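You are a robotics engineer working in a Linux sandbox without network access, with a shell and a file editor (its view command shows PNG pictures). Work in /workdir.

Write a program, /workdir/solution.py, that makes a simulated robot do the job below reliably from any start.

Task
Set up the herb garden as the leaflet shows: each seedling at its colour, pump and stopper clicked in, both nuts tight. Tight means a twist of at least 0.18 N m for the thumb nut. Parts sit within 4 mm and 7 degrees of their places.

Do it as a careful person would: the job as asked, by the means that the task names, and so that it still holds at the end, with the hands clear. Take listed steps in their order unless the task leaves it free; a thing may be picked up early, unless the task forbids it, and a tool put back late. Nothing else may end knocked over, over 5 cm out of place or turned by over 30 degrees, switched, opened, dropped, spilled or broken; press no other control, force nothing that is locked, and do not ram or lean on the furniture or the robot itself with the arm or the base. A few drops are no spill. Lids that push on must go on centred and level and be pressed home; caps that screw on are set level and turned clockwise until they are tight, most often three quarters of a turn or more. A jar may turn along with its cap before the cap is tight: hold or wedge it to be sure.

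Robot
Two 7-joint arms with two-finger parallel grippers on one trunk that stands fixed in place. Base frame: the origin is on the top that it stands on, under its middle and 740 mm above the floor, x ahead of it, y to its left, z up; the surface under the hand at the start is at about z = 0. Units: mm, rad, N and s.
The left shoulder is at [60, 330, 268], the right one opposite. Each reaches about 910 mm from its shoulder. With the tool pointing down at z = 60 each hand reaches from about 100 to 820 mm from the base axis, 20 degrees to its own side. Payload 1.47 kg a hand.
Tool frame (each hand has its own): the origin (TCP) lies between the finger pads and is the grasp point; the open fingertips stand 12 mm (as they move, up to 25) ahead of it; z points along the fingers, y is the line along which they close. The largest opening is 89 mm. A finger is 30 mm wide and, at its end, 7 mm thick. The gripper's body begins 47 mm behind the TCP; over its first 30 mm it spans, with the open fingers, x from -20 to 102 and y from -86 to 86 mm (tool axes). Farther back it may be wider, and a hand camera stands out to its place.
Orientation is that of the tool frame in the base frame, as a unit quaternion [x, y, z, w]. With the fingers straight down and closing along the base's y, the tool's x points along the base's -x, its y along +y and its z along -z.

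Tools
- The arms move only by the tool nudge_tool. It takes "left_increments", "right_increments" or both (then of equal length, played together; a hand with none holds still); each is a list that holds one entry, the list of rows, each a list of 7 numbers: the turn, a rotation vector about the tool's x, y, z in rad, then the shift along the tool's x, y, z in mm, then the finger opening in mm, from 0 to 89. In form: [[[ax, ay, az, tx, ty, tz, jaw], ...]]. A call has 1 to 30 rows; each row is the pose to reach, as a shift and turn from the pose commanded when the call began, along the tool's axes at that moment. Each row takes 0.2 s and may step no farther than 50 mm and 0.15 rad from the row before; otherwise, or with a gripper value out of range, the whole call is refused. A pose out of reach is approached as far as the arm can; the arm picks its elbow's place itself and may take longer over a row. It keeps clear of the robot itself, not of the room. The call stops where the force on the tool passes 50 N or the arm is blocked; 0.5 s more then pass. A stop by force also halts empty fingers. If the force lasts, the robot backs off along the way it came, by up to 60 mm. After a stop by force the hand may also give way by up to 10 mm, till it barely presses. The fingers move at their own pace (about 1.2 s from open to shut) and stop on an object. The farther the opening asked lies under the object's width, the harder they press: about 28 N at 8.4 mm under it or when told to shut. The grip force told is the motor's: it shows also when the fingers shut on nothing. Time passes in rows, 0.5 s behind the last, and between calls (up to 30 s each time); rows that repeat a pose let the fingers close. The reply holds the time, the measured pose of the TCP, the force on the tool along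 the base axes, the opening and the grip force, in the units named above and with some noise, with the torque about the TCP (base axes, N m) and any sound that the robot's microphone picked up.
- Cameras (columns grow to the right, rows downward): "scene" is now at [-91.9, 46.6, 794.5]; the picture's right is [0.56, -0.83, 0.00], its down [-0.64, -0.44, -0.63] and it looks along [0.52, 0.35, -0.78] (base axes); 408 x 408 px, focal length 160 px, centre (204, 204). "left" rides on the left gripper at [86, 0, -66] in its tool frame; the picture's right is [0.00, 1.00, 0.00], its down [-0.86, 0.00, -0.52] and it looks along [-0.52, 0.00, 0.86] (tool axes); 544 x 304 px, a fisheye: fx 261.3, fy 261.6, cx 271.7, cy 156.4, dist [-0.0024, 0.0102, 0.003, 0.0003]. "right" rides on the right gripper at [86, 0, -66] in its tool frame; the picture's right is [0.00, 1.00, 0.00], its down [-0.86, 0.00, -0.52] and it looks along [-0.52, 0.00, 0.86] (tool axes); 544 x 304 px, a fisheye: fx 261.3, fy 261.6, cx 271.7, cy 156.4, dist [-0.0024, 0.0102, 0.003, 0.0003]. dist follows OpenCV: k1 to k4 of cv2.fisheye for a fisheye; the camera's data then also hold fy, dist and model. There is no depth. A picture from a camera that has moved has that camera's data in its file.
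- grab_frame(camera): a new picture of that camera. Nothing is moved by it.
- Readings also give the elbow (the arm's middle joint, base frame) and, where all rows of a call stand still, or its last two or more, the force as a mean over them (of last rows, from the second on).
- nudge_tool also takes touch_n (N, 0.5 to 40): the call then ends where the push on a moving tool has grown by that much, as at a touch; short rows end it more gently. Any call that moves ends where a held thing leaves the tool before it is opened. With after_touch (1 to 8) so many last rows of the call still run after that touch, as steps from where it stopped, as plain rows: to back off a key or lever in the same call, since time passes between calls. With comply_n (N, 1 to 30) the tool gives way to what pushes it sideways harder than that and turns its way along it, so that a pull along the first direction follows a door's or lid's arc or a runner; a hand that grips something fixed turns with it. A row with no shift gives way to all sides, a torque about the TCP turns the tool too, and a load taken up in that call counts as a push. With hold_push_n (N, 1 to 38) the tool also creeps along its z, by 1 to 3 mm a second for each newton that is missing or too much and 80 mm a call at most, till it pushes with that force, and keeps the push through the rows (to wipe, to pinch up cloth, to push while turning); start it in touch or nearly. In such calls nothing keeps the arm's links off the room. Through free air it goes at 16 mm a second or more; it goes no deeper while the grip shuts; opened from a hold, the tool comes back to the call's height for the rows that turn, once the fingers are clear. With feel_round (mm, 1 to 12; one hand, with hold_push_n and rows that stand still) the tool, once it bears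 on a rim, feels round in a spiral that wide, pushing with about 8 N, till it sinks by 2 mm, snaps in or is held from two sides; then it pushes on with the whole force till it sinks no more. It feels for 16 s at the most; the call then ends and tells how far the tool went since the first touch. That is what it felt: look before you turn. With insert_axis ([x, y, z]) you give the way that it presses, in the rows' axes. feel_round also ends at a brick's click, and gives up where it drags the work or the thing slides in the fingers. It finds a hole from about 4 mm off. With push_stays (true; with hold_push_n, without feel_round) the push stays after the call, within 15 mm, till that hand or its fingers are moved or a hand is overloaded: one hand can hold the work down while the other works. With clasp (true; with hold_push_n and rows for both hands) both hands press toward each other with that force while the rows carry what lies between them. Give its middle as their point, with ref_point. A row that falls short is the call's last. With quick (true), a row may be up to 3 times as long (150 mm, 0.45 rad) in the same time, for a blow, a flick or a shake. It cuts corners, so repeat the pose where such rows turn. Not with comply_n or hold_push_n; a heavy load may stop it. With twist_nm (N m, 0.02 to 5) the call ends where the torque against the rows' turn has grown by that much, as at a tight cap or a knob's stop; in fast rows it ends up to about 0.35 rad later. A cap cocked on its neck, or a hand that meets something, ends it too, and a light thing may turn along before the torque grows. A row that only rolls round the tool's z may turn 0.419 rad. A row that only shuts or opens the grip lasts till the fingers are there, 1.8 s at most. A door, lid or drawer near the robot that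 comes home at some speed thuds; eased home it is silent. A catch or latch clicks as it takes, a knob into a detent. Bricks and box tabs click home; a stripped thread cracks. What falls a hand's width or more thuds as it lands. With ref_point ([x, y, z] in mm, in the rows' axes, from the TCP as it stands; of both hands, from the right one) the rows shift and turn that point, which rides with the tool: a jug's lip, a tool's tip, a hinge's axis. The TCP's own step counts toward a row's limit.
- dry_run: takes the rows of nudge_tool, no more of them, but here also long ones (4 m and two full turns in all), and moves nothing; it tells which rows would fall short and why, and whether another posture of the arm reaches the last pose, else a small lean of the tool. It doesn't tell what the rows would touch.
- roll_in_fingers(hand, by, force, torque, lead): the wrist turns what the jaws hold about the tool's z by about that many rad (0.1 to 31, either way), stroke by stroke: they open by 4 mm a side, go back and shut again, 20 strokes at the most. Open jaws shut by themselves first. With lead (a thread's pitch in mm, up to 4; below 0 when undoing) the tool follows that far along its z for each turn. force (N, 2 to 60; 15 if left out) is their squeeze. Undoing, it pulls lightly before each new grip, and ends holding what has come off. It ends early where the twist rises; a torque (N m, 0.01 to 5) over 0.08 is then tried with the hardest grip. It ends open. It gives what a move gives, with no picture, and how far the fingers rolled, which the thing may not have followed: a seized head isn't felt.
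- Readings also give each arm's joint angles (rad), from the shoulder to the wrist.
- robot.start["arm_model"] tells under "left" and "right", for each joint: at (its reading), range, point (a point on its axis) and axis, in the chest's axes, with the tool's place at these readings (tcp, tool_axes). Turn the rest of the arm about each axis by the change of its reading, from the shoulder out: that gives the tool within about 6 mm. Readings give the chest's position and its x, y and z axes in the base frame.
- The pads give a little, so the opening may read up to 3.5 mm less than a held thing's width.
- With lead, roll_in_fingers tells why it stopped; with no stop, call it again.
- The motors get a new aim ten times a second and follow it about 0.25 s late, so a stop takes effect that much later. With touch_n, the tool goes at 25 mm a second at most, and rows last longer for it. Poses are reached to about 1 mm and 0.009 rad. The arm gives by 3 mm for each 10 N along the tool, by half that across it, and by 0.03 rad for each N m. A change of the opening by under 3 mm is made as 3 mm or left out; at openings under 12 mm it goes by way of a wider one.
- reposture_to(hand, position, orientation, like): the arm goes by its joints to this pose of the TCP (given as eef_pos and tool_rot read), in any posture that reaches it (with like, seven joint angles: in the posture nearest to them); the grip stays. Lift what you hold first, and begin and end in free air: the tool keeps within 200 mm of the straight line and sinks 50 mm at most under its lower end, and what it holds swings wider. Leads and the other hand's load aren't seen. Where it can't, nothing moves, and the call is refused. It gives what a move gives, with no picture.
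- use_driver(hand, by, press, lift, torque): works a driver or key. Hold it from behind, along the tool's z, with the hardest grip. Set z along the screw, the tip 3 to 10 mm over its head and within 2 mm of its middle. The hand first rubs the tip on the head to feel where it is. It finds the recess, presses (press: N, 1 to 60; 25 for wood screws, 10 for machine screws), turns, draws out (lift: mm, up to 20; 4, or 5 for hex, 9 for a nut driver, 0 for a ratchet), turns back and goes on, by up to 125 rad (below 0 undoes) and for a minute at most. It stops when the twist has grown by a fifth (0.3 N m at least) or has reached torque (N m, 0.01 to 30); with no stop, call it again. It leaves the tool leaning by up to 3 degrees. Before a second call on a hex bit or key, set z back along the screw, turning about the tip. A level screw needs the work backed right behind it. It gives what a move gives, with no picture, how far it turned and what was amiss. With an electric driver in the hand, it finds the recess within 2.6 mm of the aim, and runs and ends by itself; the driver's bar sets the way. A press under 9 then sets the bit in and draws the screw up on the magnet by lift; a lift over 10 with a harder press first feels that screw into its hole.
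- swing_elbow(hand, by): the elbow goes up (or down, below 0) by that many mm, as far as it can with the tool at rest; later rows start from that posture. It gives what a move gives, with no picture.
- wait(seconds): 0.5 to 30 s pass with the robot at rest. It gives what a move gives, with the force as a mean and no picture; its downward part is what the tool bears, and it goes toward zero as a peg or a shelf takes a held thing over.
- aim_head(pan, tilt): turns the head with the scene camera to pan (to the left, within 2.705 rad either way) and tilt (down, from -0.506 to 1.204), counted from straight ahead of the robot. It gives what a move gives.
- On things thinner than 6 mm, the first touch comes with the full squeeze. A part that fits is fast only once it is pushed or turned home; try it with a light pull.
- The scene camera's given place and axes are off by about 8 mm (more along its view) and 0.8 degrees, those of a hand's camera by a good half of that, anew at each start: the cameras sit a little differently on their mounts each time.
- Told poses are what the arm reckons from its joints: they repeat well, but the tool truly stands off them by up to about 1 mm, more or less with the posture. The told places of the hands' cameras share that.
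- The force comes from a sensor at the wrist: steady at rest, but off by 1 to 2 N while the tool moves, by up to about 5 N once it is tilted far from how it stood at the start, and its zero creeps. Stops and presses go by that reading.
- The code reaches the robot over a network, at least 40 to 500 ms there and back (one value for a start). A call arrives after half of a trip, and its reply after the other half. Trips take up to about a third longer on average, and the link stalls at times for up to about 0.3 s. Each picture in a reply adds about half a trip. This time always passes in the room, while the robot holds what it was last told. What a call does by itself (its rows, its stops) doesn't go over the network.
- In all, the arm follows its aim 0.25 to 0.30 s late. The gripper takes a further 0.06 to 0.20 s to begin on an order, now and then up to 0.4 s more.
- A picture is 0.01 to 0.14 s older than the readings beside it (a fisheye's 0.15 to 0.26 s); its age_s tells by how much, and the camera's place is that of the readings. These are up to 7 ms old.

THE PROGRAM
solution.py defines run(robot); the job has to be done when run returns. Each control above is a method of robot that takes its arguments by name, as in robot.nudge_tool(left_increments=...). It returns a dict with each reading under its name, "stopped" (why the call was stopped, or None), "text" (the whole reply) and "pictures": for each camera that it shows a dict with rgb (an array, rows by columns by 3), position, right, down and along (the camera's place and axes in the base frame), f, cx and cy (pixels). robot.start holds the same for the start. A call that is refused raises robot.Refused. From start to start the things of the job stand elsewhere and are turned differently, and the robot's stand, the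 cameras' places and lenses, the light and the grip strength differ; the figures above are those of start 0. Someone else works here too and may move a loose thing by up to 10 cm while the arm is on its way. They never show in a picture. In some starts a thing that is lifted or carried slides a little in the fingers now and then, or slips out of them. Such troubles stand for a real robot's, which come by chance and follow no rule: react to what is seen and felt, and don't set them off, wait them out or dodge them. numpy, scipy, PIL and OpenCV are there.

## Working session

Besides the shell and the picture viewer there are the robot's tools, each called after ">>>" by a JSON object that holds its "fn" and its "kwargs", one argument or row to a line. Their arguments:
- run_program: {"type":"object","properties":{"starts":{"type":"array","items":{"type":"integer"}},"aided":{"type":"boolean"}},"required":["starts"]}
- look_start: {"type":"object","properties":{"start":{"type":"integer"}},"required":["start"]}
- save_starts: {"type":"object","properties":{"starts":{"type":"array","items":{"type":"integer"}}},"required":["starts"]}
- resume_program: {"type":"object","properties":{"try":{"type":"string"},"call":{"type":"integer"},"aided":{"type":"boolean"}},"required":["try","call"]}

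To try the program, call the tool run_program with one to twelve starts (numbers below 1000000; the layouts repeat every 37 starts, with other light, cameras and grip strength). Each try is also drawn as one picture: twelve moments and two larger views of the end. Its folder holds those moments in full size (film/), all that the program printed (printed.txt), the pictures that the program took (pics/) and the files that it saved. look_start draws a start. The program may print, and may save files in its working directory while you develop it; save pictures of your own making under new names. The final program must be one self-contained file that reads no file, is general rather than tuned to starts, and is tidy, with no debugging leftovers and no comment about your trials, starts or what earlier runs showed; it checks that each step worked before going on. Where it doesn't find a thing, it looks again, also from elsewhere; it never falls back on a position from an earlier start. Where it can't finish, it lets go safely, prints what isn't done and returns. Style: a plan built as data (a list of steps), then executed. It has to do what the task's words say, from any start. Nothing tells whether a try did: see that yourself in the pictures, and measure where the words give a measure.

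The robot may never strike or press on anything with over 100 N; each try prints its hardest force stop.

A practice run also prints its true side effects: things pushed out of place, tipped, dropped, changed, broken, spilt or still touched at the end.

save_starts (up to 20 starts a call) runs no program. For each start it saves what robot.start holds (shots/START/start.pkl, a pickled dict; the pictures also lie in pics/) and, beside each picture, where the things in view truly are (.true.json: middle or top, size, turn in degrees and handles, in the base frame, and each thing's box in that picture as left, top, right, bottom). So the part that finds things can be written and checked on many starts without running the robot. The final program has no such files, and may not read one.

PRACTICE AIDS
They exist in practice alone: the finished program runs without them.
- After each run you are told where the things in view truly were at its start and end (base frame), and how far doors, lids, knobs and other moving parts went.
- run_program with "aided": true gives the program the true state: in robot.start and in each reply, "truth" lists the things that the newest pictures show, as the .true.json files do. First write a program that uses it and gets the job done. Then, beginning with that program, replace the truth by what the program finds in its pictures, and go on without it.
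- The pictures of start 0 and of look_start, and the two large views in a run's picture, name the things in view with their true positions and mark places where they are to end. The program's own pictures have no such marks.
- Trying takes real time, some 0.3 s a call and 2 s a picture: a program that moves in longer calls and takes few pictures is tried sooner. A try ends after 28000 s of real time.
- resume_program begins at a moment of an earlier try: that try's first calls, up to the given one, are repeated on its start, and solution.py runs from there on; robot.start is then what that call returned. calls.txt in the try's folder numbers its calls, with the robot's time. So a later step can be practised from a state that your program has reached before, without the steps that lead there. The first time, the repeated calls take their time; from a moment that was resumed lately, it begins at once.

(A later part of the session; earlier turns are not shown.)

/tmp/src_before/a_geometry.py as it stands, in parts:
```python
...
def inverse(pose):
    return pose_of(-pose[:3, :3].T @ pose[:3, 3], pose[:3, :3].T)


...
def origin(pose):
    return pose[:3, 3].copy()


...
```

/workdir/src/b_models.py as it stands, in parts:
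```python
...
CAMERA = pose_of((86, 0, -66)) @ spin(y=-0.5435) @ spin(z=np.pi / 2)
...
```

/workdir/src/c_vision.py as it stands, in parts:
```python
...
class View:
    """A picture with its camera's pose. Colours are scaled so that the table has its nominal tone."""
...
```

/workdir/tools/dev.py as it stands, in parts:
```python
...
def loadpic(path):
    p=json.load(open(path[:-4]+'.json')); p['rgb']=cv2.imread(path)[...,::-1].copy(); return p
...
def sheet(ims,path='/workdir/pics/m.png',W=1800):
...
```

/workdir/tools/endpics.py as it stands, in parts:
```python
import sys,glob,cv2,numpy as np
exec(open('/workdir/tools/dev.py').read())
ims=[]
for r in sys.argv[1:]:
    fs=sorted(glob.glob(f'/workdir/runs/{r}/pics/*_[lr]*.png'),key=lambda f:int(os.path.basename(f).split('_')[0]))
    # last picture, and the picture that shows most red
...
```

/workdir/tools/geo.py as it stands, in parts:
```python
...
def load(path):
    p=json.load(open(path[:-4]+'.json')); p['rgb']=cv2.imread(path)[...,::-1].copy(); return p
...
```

View /workdir/pics/m.png

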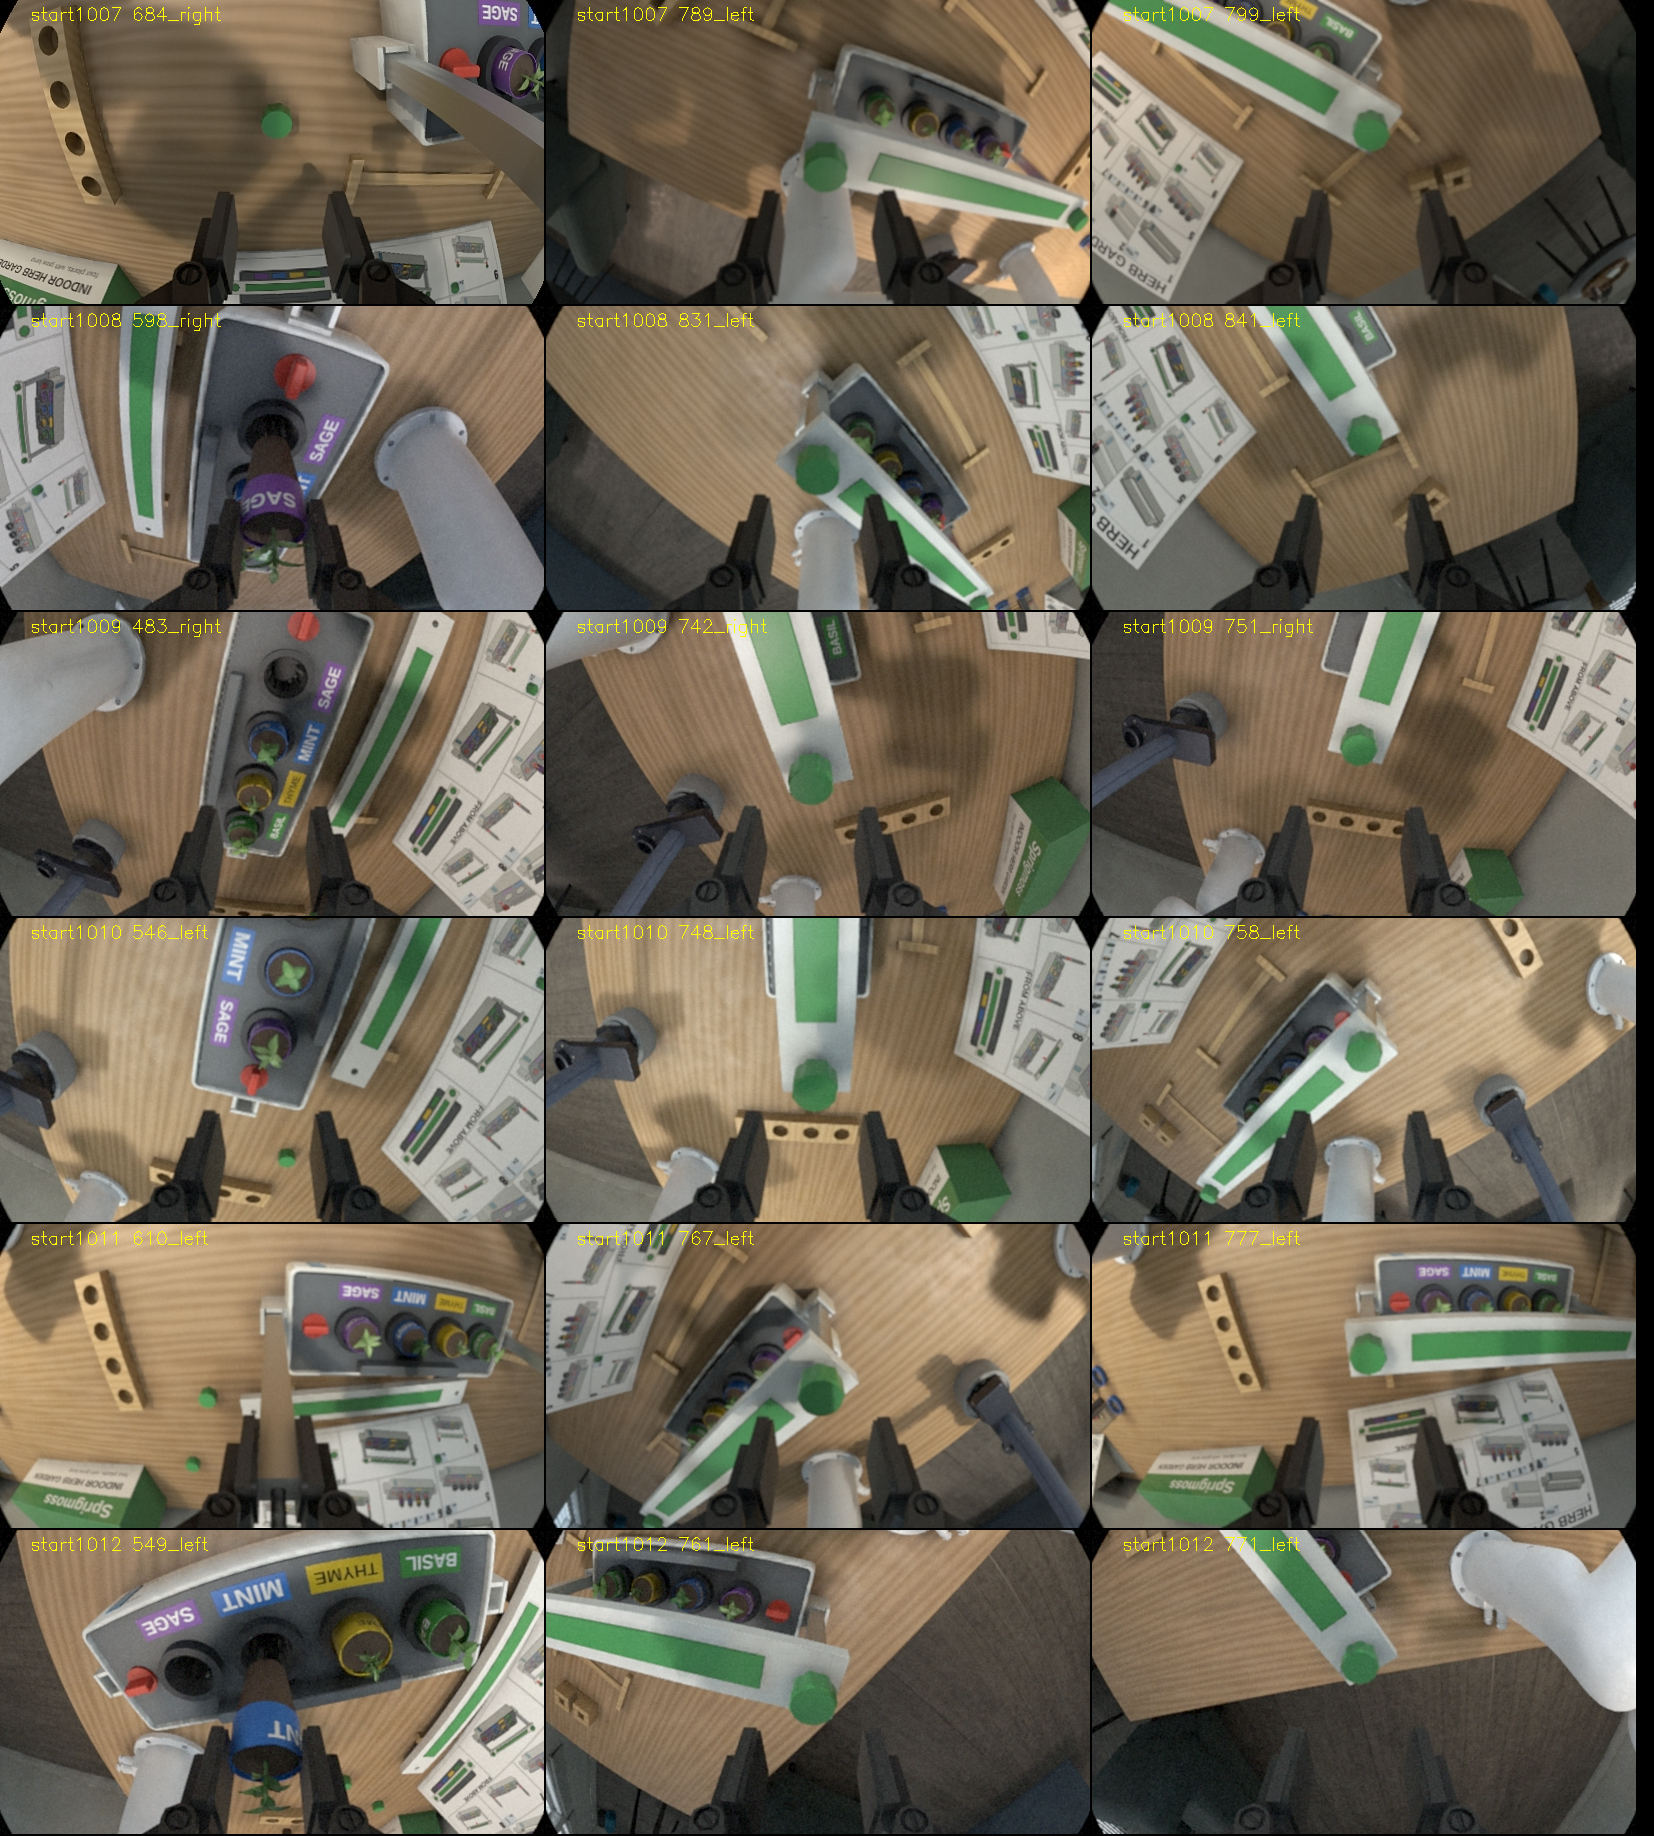

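>>> {"fn": "run_program", "kwargs": {
  "starts": [1013,1014,1015,1016,1017,1018]
}}

```text
start 1013: the program ran to its end; ended at 1438 s after 619 calls; force stops 0; side effects: none; picture: runs/037_start1013/film.png
truly, at the start (base frame, mm): herb garden tank middle [117.0, 629.0, 35.0], turned -156.0 degrees; planting deck middle [345.0, 846.0, 26.0], turned 1.0 degrees; net basket middle [97.0, 222.0, 26.0], turned 113.0 degrees; basil seedling middle [402.0, 70.0, 43.0], turned 156.0 degrees; net basket middle [435.0, 277.0, 26.0], turned -19.0 degrees; thyme seedling middle [103.0, 65.0, 43.0], turned 79.0 degrees; net basket middle [307.0, 448.0, 26.0], turned 109.0 degrees; mint seedling middle [484.0, 151.0, 43.0], turned -35.0 degrees; net basket middle [521.0, 248.0, 26.0], turned 56.0 degrees; sage seedling middle [295.0, 129.0, 43.0], turned -10.0 degrees; lamp post middle [233.0, 972.0, 115.0], turned -104.0 degrees; grow lamp middle [417.0, 586.0, 17.0], turned 103.0 degrees; water pump middle [283.0, 377.0, 17.0], turned 77.0 degrees; thumb nut middle [337.0, 356.0, 10.0], turned 177.0 degrees; thumb nut middle [508.0, 322.0, 10.0], turned 32.0 degrees; filler stopper middle [429.0, 343.0, 13.0], turned -81.0 degrees
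truly, at the end (base frame, mm): herb garden tank middle [117.0, 636.0, 35.0], turned -155.0 degrees; planting deck middle [116.0, 636.0, 72.0], turned -155.0 degrees; net basket middle [48.0, 601.0, 52.0], turned 0.0 degrees; basil seedling middle [206.0, 675.0, 72.0], turned -45.0 degrees; net basket middle [154.0, 651.0, 52.0], turned 128.0 degrees; thyme seedling middle [153.0, 650.0, 72.0], turned -120.0 degrees; net basket middle [101.0, 626.0, 52.0], turned -150.0 degrees; mint seedling middle [100.0, 625.0, 72.0], turned 125.0 degrees; net basket middle [206.0, 675.0, 52.0], turned -158.0 degrees; sage seedling middle [48.0, 601.0, 72.0], turned 135.0 degrees; lamp post middle [-31.0, 566.0, 115.0], turned -156.0 degrees; lamp post middle [266.0, 705.0, 115.0], turned 113.0 degrees; grow lamp middle [117.0, 636.0, 204.0], turned 25.0 degrees; thumb nut middle [266.0, 705.0, 219.0], turned -78.0 degrees; thumb nut middle [-31.0, 566.0, 219.0], turned -180.0 degrees; filler stopper middle [6.0, 584.0, 70.0], turned -155.0 degrees

start 1014: the program ran to its end; ended at 2175 s after 861 calls; force stops 0; side effects: none; picture: runs/037_start1014/film.png
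truly, at the start (base frame, mm): herb garden tank middle [304.0, 185.0, 35.0], turned -89.0 degrees; planting deck middle [313.0, 447.0, 26.0], turned -1.0 degrees; net basket middle [350.0, -161.0, 26.0], turned -130.0 degrees; basil seedling middle [352.0, -255.0, 47.0], turned -90.0 degrees; net basket middle [492.0, -312.0, 26.0], turned 67.0 degrees; thyme seedling middle [244.0, -255.0, 47.0], turned -90.0 degrees; net basket middle [440.0, -153.0, 26.0], turned -59.0 degrees; mint seedling middle [353.0, -340.0, 43.0], turned 48.0 degrees; net basket middle [523.0, -179.0, 26.0], turned 153.0 degrees; sage seedling middle [184.0, -294.0, 43.0], turned -92.0 degrees; lamp post middle [329.0, 585.0, 115.0], turned -115.0 degrees; lamp post middle [387.0, 558.0, 115.0], turned -115.0 degrees; grow lamp middle [413.0, 170.0, 22.0], turned -91.0 degrees; water pump middle [189.0, -118.0, 17.0], turned 165.0 degrees; thumb nut middle [486.0, -76.0, 10.0], turned -45.0 degrees; thumb nut middle [593.0, -111.0, 10.0], turned 67.0 degrees
truly, at the end (base frame, mm): herb garden tank middle [302.0, 189.0, 35.0], turned -88.0 degrees; planting deck middle [302.0, 188.0, 72.0], turned -89.0 degrees; net basket middle [304.0, 229.0, 52.0], turned -82.0 degrees; basil seedling middle [301.0, 286.0, 72.0], turned 113.0 degrees; net basket middle [305.0, 113.0, 52.0], turned 61.0 degrees; thyme seedling middle [304.0, 230.0, 72.0], turned -42.0 degrees; net basket middle [305.0, 171.0, 52.0], turned -28.0 degrees; mint seedling middle [305.0, 170.0, 72.0], turned 140.0 degrees; net basket middle [301.0, 286.0, 52.0], turned -59.0 degrees; sage seedling middle [305.0, 113.0, 72.0], turned -165.0 degrees; lamp post middle [307.0, 25.0, 115.0], turned 0.0 degrees; lamp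 post middle [298.0, 353.0, 115.0], turned -179.0 degrees; grow lamp middle [304.0, 188.0, 204.0], turned -89.0 degrees; thumb nut middle [307.0, 25.0, 219.0], turned -54.0 degrees; thumb nut middle [298.0, 353.0, 219.0], turned 107.0 degrees; filler stopper middle [305.0, 66.0, 70.0], turned 92.0 degrees
Trying again: stopped (left hand): the held thing left the tool; the commanded pose is now the measured one

start 1015: the program ran to its end; ended at 1501 s after 676 calls; force stops 0; side effects: none; picture: runs/037_start1015/film.png
truly, at the start (base frame, mm): herb garden tank middle [186.0, 540.0, 35.0], turned 166.0 degrees; planting deck middle [395.0, 753.0, 25.0], turned 1.0 degrees; net basket middle [531.0, 43.0, 26.0], turned -93.0 degrees; basil seedling middle [381.0, 41.0, 47.0], turned -88.0 degrees; net basket middle [132.0, 239.0, 26.0], turned 146.0 degrees; thyme seedling middle [144.0, 29.0, 43.0], turned -38.0 degrees; net basket middle [273.0, 299.0, 26.0], turned 69.0 degrees; mint seedling middle [435.0, 43.0, 47.0], turned -88.0 degrees; net basket middle [362.0, 383.0, 26.0], turned -67.0 degrees; sage seedling middle [327.0, 40.0, 47.0], turned -88.0 degrees; lamp post middle [265.0, 916.0, 115.0], turned -112.0 degrees; lamp post middle [324.0, 892.0, 115.0], turned -112.0 degrees; grow lamp middle [447.0, 486.0, 22.0], turned -87.0 degrees; water pump middle [179.0, 316.0, 17.0], turned 71.0 degrees; thumb nut middle [340.0, 319.0, 10.0], turned -59.0 degrees; thumb nut middle [467.0, 193.0, 10.0], turned -104.0 degrees
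truly, at the end (base frame, mm): herb garden tank middle [185.0, 544.0, 35.0], turned 166.0 degrees; planting deck middle [184.0, 542.0, 72.0], turned 166.0 degrees; net basket middle [279.0, 517.0, 52.0], turned 73.0 degrees; basil seedling middle [279.0, 517.0, 72.0], turned 137.0 degrees; net basket middle [111.0, 558.0, 52.0], turned -36.0 degrees; thyme seedling middle [222.0, 532.0, 72.0], turned 83.0 degrees; net basket middle [166.0, 544.0, 52.0], turned -163.0 degrees; mint seedling middle [167.0, 544.0, 72.0], turned 17.0 degrees; net basket middle [222.0, 531.0, 52.0], turned 18.0 degrees; sage seedling middle [110.0, 558.0, 72.0], turned 32.0 degrees; lamp post middle [26.0, 581.0, 115.0], turned 75.0 degrees; lamp post middle [344.0, 504.0, 115.0], turned 165.0 degrees; grow lamp middle [186.0, 543.0, 204.0], turned 166.0 degrees; thumb nut middle [344.0, 504.0, 220.0], turned 124.0 degrees; thumb nut middle [26.0, 581.0, 220.0], turned 143.0 degrees; filler stopper middle [66.0, 571.0, 70.0], turned -14.0 degrees

start 1016: the program ran to its end; ended at 1608 s after 701 calls; force stops 0; side effects: none; picture: runs/037_start1016/film.png
truly, at the start (base frame, mm): herb garden tank middle [247.0, 517.0, 35.0], turned -92.0 degrees; planting deck middle [105.0, 702.0, 12.0], turned 89.0 degrees; net basket middle [38.0, 457.0, 26.0], turned 123.0 degrees; basil seedling middle [311.0, 162.0, 43.0], turned 102.0 degrees; net basket middle [562.0, 228.0, 26.0], turned 48.0 degrees; thyme seedling middle [288.0, -23.0, 43.0], turned -167.0 degrees; net basket middle [511.0, 143.0, 26.0], turned -38.0 degrees; mint seedling middle [385.0, 156.0, 43.0], turned 151.0 degrees; net basket middle [461.0, 237.0, 26.0], turned -38.0 degrees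; sage seedling middle [248.0, 95.0, 47.0], turned -90.0 degrees; lamp post middle [168.0, 935.0, 115.0], turned -77.0 degrees; lamp post middle [231.0, 949.0, 115.0], turned -77.0 degrees; grow lamp middle [372.0, 486.0, 22.0], turned -89.0 degrees; water pump middle [177.0, 239.0, 17.0], turned -6.0 degrees; thumb nut middle [326.0, 226.0, 10.0], turned -90.0 degrees; thumb nut middle [477.0, 305.0, 10.0], turned -98.0 degrees
truly, at the end (base frame, mm): herb garden tank middle [244.0, 519.0, 35.0], turned -92.0 degrees; planting deck middle [245.0, 520.0, 72.0], turned -92.0 degrees; net basket middle [245.0, 443.0, 52.0], turned 61.0 degrees; mint seedling middle [246.0, 502.0, 72.0], turned -166.0 degrees; sage seedling middle [245.0, 443.0, 72.0], turned -1.0 degrees; lamp post middle [239.0, 355.0, 115.0], turned -3.0 degrees; grow lamp middle [243.0, 518.0, 204.0], turned -92.0 degrees; thumb nut middle [249.0, 683.0, 219.0], turned 85.0 degrees; thumb nut middle [239.0, 355.0, 219.0], turned -127.0 degrees; filler stopper middle [242.0, 398.0, 70.0], turned 89.0 degrees
Trying again: the pump is not where it was

start 1017: the program ran to its end; ended at 1714 s after 725 calls; force stops 0; side effects: none; picture: runs/037_start1017/film.png
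truly, at the start (base frame, mm): herb garden tank middle [261.0, 273.0, 35.0], turned 100.0 degrees; planting deck middle [363.0, 560.0, 26.0], turned -5.0 degrees; net basket middle [204.0, -230.0, 26.0], turned -118.0 degrees; basil seedling middle [356.0, -214.0, 43.0], turned -82.0 degrees; net basket middle [354.0, -15.0, 26.0], turned -132.0 degrees; thyme seedling middle [246.0, -137.0, 47.0], turned -92.0 degrees; net basket middle [513.0, -44.0, 26.0], turned -85.0 degrees; mint seedling middle [419.0, -231.0, 43.0], turned -133.0 degrees; net basket middle [615.0, -107.0, 26.0], turned -72.0 degrees; sage seedling middle [300.0, -139.0, 47.0], turned -92.0 degrees; lamp post middle [356.0, 680.0, 115.0], turned -98.0 degrees; lamp post middle [420.0, 671.0, 115.0], turned -98.0 degrees; grow lamp middle [430.0, 179.0, 22.0], turned -90.0 degrees; water pump middle [95.0, 60.0, 17.0], turned 145.0 degrees; thumb nut middle [330.0, 51.0, 10.0], turned -112.0 degrees; thumb nut middle [424.0, -46.0, 10.0], turned -31.0 degrees
truly, at the end (base frame, mm): herb garden tank middle [263.0, 277.0, 35.0], turned 100.0 degrees; planting deck middle [262.0, 278.0, 72.0], turned 100.0 degrees; net basket middle [246.0, 353.0, 52.0], turned -33.0 degrees; basil seedling middle [276.0, 182.0, 72.0], turned -26.0 degrees; net basket middle [267.0, 239.0, 52.0], turned -153.0 degrees; thyme seedling middle [267.0, 239.0, 72.0], turned -81.0 degrees; net basket middle [277.0, 182.0, 52.0], turned -107.0 degrees; mint seedling middle [255.0, 296.0, 72.0], turned -48.0 degrees; net basket middle [256.0, 296.0, 52.0], turned -91.0 degrees; sage seedling middle [246.0, 353.0, 72.0], turned -21.0 degrees; lamp post middle [292.0, 115.0, 115.0], turned -170.0 degrees; lamp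 post middle [233.0, 439.0, 115.0], turned 99.0 degrees; grow lamp middle [263.0, 277.0, 204.0], turned 100.0 degrees; thumb nut middle [292.0, 115.0, 220.0], turned 0.0 degrees; thumb nut middle [233.0, 439.0, 220.0], turned 59.0 degrees; filler stopper middle [240.0, 398.0, 70.0], turned -80.0 degrees

start 1018: the program ran to its end; ended at 1574 s after 718 calls; force stops 0; side effects: none; picture: runs/037_start1018/film.png
truly, at the start (base frame, mm): herb garden tank middle [316.0, 169.0, 35.0], turned -84.0 degrees; planting deck middle [391.0, 441.0, 26.0], turned 4.0 degrees; net basket middle [129.0, 149.0, 26.0], turned -21.0 degrees; basil seedling middle [276.0, -207.0, 43.0], turned -6.0 degrees; net basket middle [164.0, -154.0, 26.0], turned 143.0 degrees; thyme seedling middle [52.0, -103.0, 43.0], turned 152.0 degrees; net basket middle [569.0, -256.0, 26.0], turned -19.0 degrees; mint seedling middle [408.0, -224.0, 43.0], turned -27.0 degrees; net basket middle [554.0, -181.0, 26.0], turned 75.0 degrees; sage seedling middle [204.0, -260.0, 43.0], turned 177.0 degrees; lamp post middle [305.0, 587.0, 115.0], turned -119.0 degrees; lamp post middle [361.0, 556.0, 115.0], turned -119.0 degrees; grow lamp middle [449.0, 151.0, 22.0], turned -91.0 degrees; water pump middle [176.0, -30.0, 17.0], turned -168.0 degrees; thumb nut middle [336.0, -111.0, 10.0], turned -74.0 degrees; thumb nut middle [417.0, -108.0, 10.0], turned -88.0 degrees
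truly, at the end (base frame, mm): herb garden tank middle [319.0, 170.0, 35.0], turned -83.0 degrees; planting deck middle [319.0, 169.0, 72.0], turned -83.0 degrees; net basket middle [308.0, 266.0, 52.0], turned -148.0 degrees; basil seedling middle [308.0, 267.0, 72.0], turned 61.0 degrees; net basket middle [316.0, 210.0, 52.0], turned -151.0 degrees; thyme seedling middle [316.0, 209.0, 72.0], turned 174.0 degrees; net basket middle [330.0, 93.0, 52.0], turned 110.0 degrees; mint seedling middle [323.0, 151.0, 72.0], turned -95.0 degrees; net basket middle [324.0, 152.0, 52.0], turned 126.0 degrees; sage seedling middle [331.0, 93.0, 72.0], turned 94.0 degrees; lamp post middle [299.0, 333.0, 115.0], turned 97.0 degrees; lamp post middle [341.0, 7.0, 115.0], turned 5.0 degrees; grow lamp middle [320.0, 171.0, 204.0], turned -82.0 degrees; thumb nut middle [341.0, 7.0, 219.0], turned -162.0 degrees; thumb nut middle [299.0, 333.0, 219.0], turned 160.0 degrees; filler stopper middle [335.0, 48.0, 70.0], turned 97.0 degrees
Trying again: the basket is not where it was
```

>>> {"fn": "run_program", "kwargs": {
  "starts": [1019,1020,1021,1022,1023,1024]
}}

```text
start 1019: the program ran to its end; ended at 2333 s after 1036 calls; force stops 1, the hardest at 50 N; side effects: none; picture: runs/038_start1019/film.png
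truly, at the start (base frame, mm): herb garden tank middle [214.0, 145.0, 35.0], turned -91.0 degrees; planting deck middle [317.0, 446.0, 26.0], turned -3.0 degrees; net basket middle [449.0, -356.0, 26.0], turned -17.0 degrees; basil seedling middle [307.0, -307.0, 43.0], turned 75.0 degrees; net basket middle [450.0, -109.0, 26.0], turned 33.0 degrees; thyme seedling middle [141.0, -102.0, 43.0], turned -137.0 degrees; net basket middle [186.0, -339.0, 26.0], turned -81.0 degrees; mint seedling middle [521.0, -54.0, 43.0], turned -133.0 degrees; net basket middle [514.0, -277.0, 26.0], turned 163.0 degrees; sage seedling middle [267.0, -151.0, 43.0], turned 124.0 degrees; lamp post middle [249.0, 588.0, 115.0], turned -114.0 degrees; lamp post middle [307.0, 562.0, 115.0], turned -114.0 degrees; grow lamp middle [402.0, 158.0, 21.0], turned -95.0 degrees; water pump middle [203.0, -138.0, 23.0], turned -56.0 degrees; thumb nut middle [345.0, -152.0, 10.0], turned -55.0 degrees; thumb nut middle [524.0, -114.0, 10.0], turned 23.0 degrees
truly, at the end (base frame, mm): herb garden tank middle [211.0, 145.0, 35.0], turned -91.0 degrees; planting deck middle [211.0, 145.0, 72.0], turned -91.0 degrees; net basket middle [213.0, 126.0, 52.0], turned -7.0 degrees; basil seedling middle [215.0, 242.0, 72.0], turned -5.0 degrees; net basket middle [213.0, 185.0, 52.0], turned -17.0 degrees; thyme seedling middle [214.0, 185.0, 72.0], turned -127.0 degrees; net basket middle [212.0, 68.0, 52.0], turned -10.0 degrees; mint seedling middle [212.0, 125.0, 72.0], turned 74.0 degrees; net basket middle [215.0, 242.0, 52.0], turned 85.0 degrees; sage seedling middle [211.0, 68.0, 72.0], turned 163.0 degrees; lamp post middle [209.0, -18.0, 115.0], turned 87.0 degrees; lamp post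 middle [214.0, 309.0, 115.0], turned -92.0 degrees; grow lamp middle [212.0, 145.0, 204.0], turned -91.0 degrees; thumb nut middle [209.0, -18.0, 219.0], turned 154.0 degrees; thumb nut middle [214.0, 309.0, 219.0], turned 49.0 degrees; filler stopper middle [209.0, 23.0, 70.0], turned -92.0 degrees
Trying again: stopped in row 9 (left hand): the held thing left the tool; the commanded pose is now the measured one
Trying again: the sage is not where it was
Trying again: the left hand met something at [ 242. -205.   38.]
Trying again: stopped in row 14 (right hand): the force on the tool passed its limit at 50 N (the readings are from after the stop); the commanded pose is now the measured one
Trying again: the right hand met something at [ 241. -204.   38.]
Trying again: the left hand met something at [ 243. -205.   36.]
Trying again: the right hand met something at [ 237. -204.   40.]
Trying again: the left hand met something at [ 237. -206.   39.]
Trying again: stopped in row 10 (left hand): the held thing left the tool; the commanded pose is now the measured one

start 1020: the program ran to its end; ended at 1916 s after 836 calls; force stops 0; side effects: none; picture: runs/038_start1020/film.png
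truly, at the start (base frame, mm): herb garden tank middle [307.0, 261.0, 35.0], turned -94.0 degrees; planting deck middle [405.0, 544.0, 26.0], turned -3.0 degrees; net basket middle [172.0, 197.0, 26.0], turned 119.0 degrees; basil seedling middle [383.0, -153.0, 47.0], turned -88.0 degrees; net basket middle [378.0, -74.0, 26.0], turned 154.0 degrees; thyme seedling middle [112.0, -128.0, 43.0], turned 129.0 degrees; net basket middle [135.0, 59.0, 26.0], turned 56.0 degrees; mint seedling middle [437.0, -152.0, 47.0], turned -88.0 degrees; net basket middle [301.0, -246.0, 26.0], turned -80.0 degrees; sage seedling middle [199.0, -198.0, 43.0], turned -111.0 degrees; lamp post middle [197.0, 663.0, 115.0], turned -70.0 degrees; lamp post middle [257.0, 686.0, 115.0], turned -70.0 degrees; grow lamp middle [468.0, 243.0, 22.0], turned 84.0 degrees; water pump middle [178.0, -28.0, 17.0], turned -83.0 degrees; thumb nut middle [333.0, 8.0, 10.0], turned -108.0 degrees; thumb nut middle [455.0, 13.0, 10.0], turned 67.0 degrees
truly, at the end (base frame, mm): herb garden tank middle [304.0, 265.0, 35.0], turned -93.0 degrees; planting deck middle [305.0, 266.0, 72.0], turned -93.0 degrees; net basket middle [302.0, 190.0, 52.0], turned -168.0 degrees; basil seedling middle [312.0, 363.0, 72.0], turned 179.0 degrees; net basket middle [306.0, 247.0, 52.0], turned -178.0 degrees; thyme seedling middle [309.0, 305.0, 72.0], turned -173.0 degrees; net basket middle [309.0, 305.0, 52.0], turned -37.0 degrees; mint seedling middle [306.0, 247.0, 72.0], turned 44.0 degrees; net basket middle [313.0, 363.0, 52.0], turned -7.0 degrees; sage seedling middle [302.0, 189.0, 72.0], turned -128.0 degrees; lamp post middle [295.0, 101.0, 115.0], turned -95.0 degrees; lamp post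 middle [314.0, 428.0, 115.0], turned 86.0 degrees; grow lamp middle [306.0, 264.0, 204.0], turned 87.0 degrees; thumb nut middle [296.0, 101.0, 220.0], turned -99.0 degrees; thumb nut middle [315.0, 428.0, 220.0], turned -86.0 degrees; filler stopper middle [298.0, 144.0, 70.0], turned 87.0 degrees
Trying again: the pump is not where it was

start 1021: the program ran to its end; ended at 1795 s after 672 calls; force stops 0; side effects: none; picture: runs/038_start1021/film.png
truly, at the start (base frame, mm): herb garden tank middle [128.0, 675.0, 35.0], turned 3.0 degrees; planting deck middle [420.0, 878.0, 26.0], turned 9.0 degrees; net basket middle [272.0, 465.0, 26.0], turned -141.0 degrees; basil seedling middle [292.0, 24.0, 43.0], turned 98.0 degrees; net basket middle [489.0, 68.0, 26.0], turned 166.0 degrees; thyme seedling middle [169.0, 170.0, 43.0], turned 5.0 degrees; net basket middle [362.0, 416.0, 26.0], turned 139.0 degrees; mint seedling middle [512.0, 188.0, 47.0], turned -93.0 degrees; net basket middle [264.0, 362.0, 26.0], turned 119.0 degrees; sage seedling middle [323.0, 129.0, 43.0], turned -172.0 degrees; lamp post middle [151.0, 949.0, 115.0], turned -75.0 degrees; lamp post middle [213.0, 965.0, 115.0], turned -75.0 degrees; grow lamp middle [455.0, 576.0, 22.0], turned -86.0 degrees; water pump middle [123.0, 439.0, 17.0], turned 24.0 degrees; thumb nut middle [447.0, 283.0, 10.0], turned 154.0 degrees; thumb nut middle [495.0, 357.0, 10.0], turned -32.0 degrees
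truly, at the end (base frame, mm): herb garden tank middle [129.0, 679.0, 35.0], turned 2.0 degrees; planting deck middle [130.0, 681.0, 72.0], turned 2.0 degrees; net basket middle [148.0, 684.0, 52.0], turned -95.0 degrees; basil seedling middle [32.0, 680.0, 72.0], turned -66.0 degrees; net basket middle [32.0, 679.0, 52.0], turned 141.0 degrees; thyme seedling middle [91.0, 681.0, 72.0], turned 156.0 degrees; net basket middle [90.0, 682.0, 52.0], turned -167.0 degrees; mint seedling middle [148.0, 684.0, 72.0], turned 58.0 degrees; net basket middle [206.0, 685.0, 52.0], turned -105.0 degrees; sage seedling middle [206.0, 685.0, 72.0], turned -54.0 degrees; lamp post middle [292.0, 686.0, 115.0], turned -88.0 degrees; lamp post middle [-35.0, 673.0, 115.0], turned 1.0 degrees; grow lamp middle [129.0, 681.0, 204.0], turned -178.0 degrees; thumb nut middle [292.0, 686.0, 219.0], turned 13.0 degrees; thumb nut middle [-35.0, 673.0, 219.0], turned 104.0 degrees; filler stopper middle [252.0, 685.0, 70.0], turned -178.0 degrees
Trying again: stopped (left hand): the held thing left the tool; the commanded pose is now the measured one

start 1022: the program ran to its end; ended at 2328 s after 983 calls; force stops 1, the hardest at 50 N; side effects: none; picture: runs/038_start1022/film.png
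truly, at the start (base frame, mm): herb garden tank middle [130.0, 203.0, 35.0], turned 0.0 degrees; planting deck middle [285.0, 490.0, 25.0], turned 12.0 degrees; net basket middle [167.0, 62.0, 26.0], turned 0.0 degrees; basil seedling middle [352.0, -205.0, 47.0], turned -90.0 degrees; net basket middle [258.0, -134.0, 26.0], turned -104.0 degrees; thyme seedling middle [146.0, -237.0, 43.0], turned -88.0 degrees; net basket middle [536.0, -197.0, 26.0], turned 6.0 degrees; mint seedling middle [348.0, -340.0, 43.0], turned 25.0 degrees; net basket middle [415.0, -97.0, 26.0], turned 173.0 degrees; sage seedling middle [455.0, -262.0, 43.0], turned -179.0 degrees; lamp post middle [350.0, 655.0, 115.0], turned -124.0 degrees; lamp post middle [404.0, 620.0, 115.0], turned -124.0 degrees; grow lamp middle [439.0, 201.0, 19.0], turned 81.0 degrees; water pump middle [194.0, -103.0, 17.0], turned -95.0 degrees; thumb nut middle [472.0, -37.0, 10.0], turned -2.0 degrees; thumb nut middle [490.0, -90.0, 10.0], turned -148.0 degrees
truly, at the end (base frame, mm): herb garden tank middle [128.0, 203.0, 35.0], turned 0.0 degrees; planting deck middle [129.0, 205.0, 72.0], turned 0.0 degrees; net basket middle [88.0, 207.0, 52.0], turned 1.0 degrees; basil seedling middle [30.0, 205.0, 72.0], turned -134.0 degrees; net basket middle [147.0, 207.0, 52.0], turned 135.0 degrees; thyme seedling middle [89.0, 207.0, 72.0], turned 168.0 degrees; net basket middle [205.0, 208.0, 52.0], turned -24.0 degrees; mint seedling middle [147.0, 207.0, 72.0], turned -34.0 degrees; net basket middle [31.0, 205.0, 52.0], turned 113.0 degrees; sage seedling middle [205.0, 208.0, 72.0], turned -58.0 degrees; lamp post middle [292.0, 205.0, 115.0], turned -1.0 degrees; lamp post middle [-36.0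, 203.0, 115.0], turned 178.0 degrees; grow lamp middle [127.0, 204.0, 204.0], turned -179.0 degrees; thumb nut middle [-36.0, 203.0, 219.0], turned -72.0 degrees; thumb nut middle [292.0, 205.0, 219.0], turned -1.0 degrees; filler stopper middle [251.0, 205.0, 70.0], turned 1.0 degrees
Trying again: the pump is not where it was
Trying again: the left hand met something at [134. 203. 307.]
Trying again: the left hand met something at [131. 203. 304.]
Trying again: the left hand met something at [131. 203. 294.]
Trying again: the lamp has moved in the fingers
Trying again: the lamp has moved in the fingers
Trying again: the lamp has moved in the fingers
Trying again: the left hand met something at [131. 204. 294.]
Trying again: the lamp has moved in the fingers
Trying again: the left hand met something at [130. 204. 294.]
Trying again: the lamp has moved in the fingers

start 1023: the program ran to its end; ended at 1789 s after 698 calls; force stops 0; side effects: none; picture: runs/038_start1023/film.png
truly, at the start (base frame, mm): herb garden tank middle [159.0, 520.0, 35.0], turned 177.0 degrees; planting deck middle [355.0, 750.0, 26.0], turned 0.0 degrees; net basket middle [476.0, 51.0, 26.0], turned -97.0 degrees; basil seedling middle [352.0, 45.0, 47.0], turned -90.0 degrees; net basket middle [251.0, 142.0, 26.0], turned -99.0 degrees; thyme seedling middle [79.0, 116.0, 43.0], turned -49.0 degrees; net basket middle [394.0, 137.0, 26.0], turned -71.0 degrees; mint seedling middle [587.0, 142.0, 43.0], turned -42.0 degrees; net basket middle [255.0, 334.0, 26.0], turned -54.0 degrees; sage seedling middle [202.0, -15.0, 43.0], turned -8.0 degrees; lamp post middle [335.0, 903.0, 115.0], turned -124.0 degrees; lamp post middle [388.0, 867.0, 115.0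], turned -124.0 degrees; grow lamp middle [452.0, 499.0, 22.0], turned -85.0 degrees; water pump middle [164.0, 258.0, 17.0], turned 28.0 degrees; thumb nut middle [376.0, 282.0, 10.0], turned -3.0 degrees; thumb nut middle [574.0, 204.0, 10.0], turned 11.0 degrees
truly, at the end (base frame, mm): herb garden tank middle [155.0, 528.0, 35.0], turned 178.0 degrees; planting deck middle [155.0, 527.0, 72.0], turned 178.0 degrees; net basket middle [195.0, 524.0, 52.0], turned 68.0 degrees; basil seedling middle [253.0, 522.0, 72.0], turned -2.0 degrees; net basket middle [137.0, 525.0, 52.0], turned 65.0 degrees; thyme seedling middle [195.0, 524.0, 72.0], turned 69.0 degrees; net basket middle [253.0, 521.0, 52.0], turned 3.0 degrees; mint seedling middle [136.0, 525.0, 72.0], turned 62.0 degrees; net basket middle [78.0, 526.0, 52.0], turned 79.0 degrees; sage seedling middle [79.0, 526.0, 72.0], turned 155.0 degrees; lamp post middle [319.0, 523.0, 115.0], turned -93.0 degrees; lamp post middle [-8.0, 531.0, 115.0], turned 177.0 degrees; grow lamp middle [157.0, 528.0, 204.0], turned 178.0 degrees; thumb nut middle [319.0, 523.0, 219.0], turned 104.0 degrees; thumb nut middle [-8.0, 531.0, 219.0], turned -31.0 degrees; filler stopper middle [33.0, 530.0, 70.0], turned 178.0 degrees

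start 1024: the program ran to its end; ended at 2256 s after 987 calls; force stops 0; side effects: none; picture: runs/038_start1024/film.png
truly, at the start (base frame, mm): herb garden tank middle [306.0, 163.0, 35.0], turned -94.0 degrees; planting deck middle [377.0, 446.0, 26.0], turned -176.0 degrees; net basket middle [180.0, -70.0, 26.0], turned 24.0 degrees; basil seedling middle [381.0, -284.0, 43.0], turned 62.0 degrees; net basket middle [171.0, 217.0, 26.0], turned 145.0 degrees; thyme seedling middle [226.0, -344.0, 43.0], turned -160.0 degrees; net basket middle [616.0, -137.0, 26.0], turned 30.0 degrees; mint seedling middle [512.0, -289.0, 43.0], turned -13.0 degrees; net basket middle [237.0, -153.0, 26.0], turned -4.0 degrees; sage seedling middle [343.0, -349.0, 43.0], turned 46.0 degrees; lamp post middle [193.0, 588.0, 115.0], turned -74.0 degrees; lamp post middle [255.0, 605.0, 115.0], turned -74.0 degrees; grow lamp middle [435.0, 139.0, 22.0], turned -89.0 degrees; water pump middle [105.0, -106.0, 17.0], turned -63.0 degrees; thumb nut middle [344.0, -101.0, 10.0], turned 80.0 degrees; thumb nut middle [398.0, -128.0, 10.0], turned -12.0 degrees
truly, at the end (base frame, mm): herb garden tank middle [303.0, 163.0, 35.0], turned -93.0 degrees; planting deck middle [305.0, 162.0, 72.0], turned -93.0 degrees; net basket middle [313.0, 259.0, 52.0], turned 76.0 degrees; basil seedling middle [312.0, 259.0, 72.0], turned 119.0 degrees; net basket middle [302.0, 85.0, 52.0], turned -145.0 degrees; thyme seedling middle [309.0, 202.0, 72.0], turned 151.0 degrees; net basket middle [306.0, 144.0, 52.0], turned 71.0 degrees; mint seedling middle [306.0, 143.0, 72.0], turned -32.0 degrees; net basket middle [309.0, 201.0, 52.0], turned 52.0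 degrees; sage seedling middle [301.0, 85.0, 72.0], turned 102.0 degrees; lamp post middle [294.0, -1.0, 115.0], turned 84.0 degrees; lamp post middle [314.0, 327.0, 115.0], turned 84.0 degrees; grow lamp middle [304.0, 164.0, 204.0], turned -94.0 degrees; thumb nut middle [294.0, -1.0, 219.0], turned -21.0 degrees; thumb nut middle [314.0, 327.0, 219.0], turned -178.0 degrees; filler stopper middle [297.0, 40.0, 70.0], turned 87.0 degrees
Trying again: the pump is not where it was
Trying again: stopped (right hand): the held thing left the tool; the commanded pose is now the measured one
Trying again: the nut needs another grasp
```

```bash
cd /workdir; ls runs/038_start1022/pics/*.png | sed 's/.*\///; s/.png//' | sort -n | tr '\n' ' ' | tail -c 700; echo; cat > tools/picrange.py <<'EOF'
import sys
exec(open('/workdir/tools/dev.py').read())
r,a,b=sys.argv[1],int(sys.argv[2]),int(sys.argv[3]); step=int(sys.argv[4]) if len(sys.argv)>4 else 1
fs=sorted(glob.glob(f'/workdir/runs/{r}/pics/*_[lr]*.png'),key=lambda f:int(os.path.basename(f).split('_')[0]))
ims=[]
for f in [f for f in fs if a<=int(os.path.basename(f).split('_')[0])<=b][::step]:
    j=json.load(open(f[:-4]+'.json')); tool=View(loadpic(f)).told@inverse(CAMERA)
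    im=(255*(cv2.imread(f)/255)**.75).astype(np.uint8); cv2.putText(im,os.path.basename(f)[:-4]+' '+str(origin(tool).round().astype(int)),(30,20),0,.6,(0,255,255),1); ims.append(im)
sheet(ims[:18],W=1650); print(len(ims))
EOF
python3 tools/picrange.py 038_start1022 700 900
```

```text
6_right 538_right 548_right 554_right 556_right 564_right 566_right 576_right 592_left 594_left 603_left 605_left 616_left 626_left 628_left 636_left 639_left 653_left 656_left 660_left 665_left 667_left 678_left 681_left 687_left 699_left 704_left 713_left 715_left 725_left 728_left 733_left 745_left 751_left 759_left 761_left 771_left 773_left 778_left 791_left 796_left 804_left 806_left 816_left 819_left 824_left 837_left 842_left 850_left 852_left 862_left 865_left 870_left 882_left 887_left 895_left 897_left 907_left 909_left 920_left 926_left 928_left 937_left 939_left 967_right 969_right 979_left 997_left 1000_left 1005_left 1008_left 1020_left 1022_left 1032_left 1034_left 1043_left 
31
```

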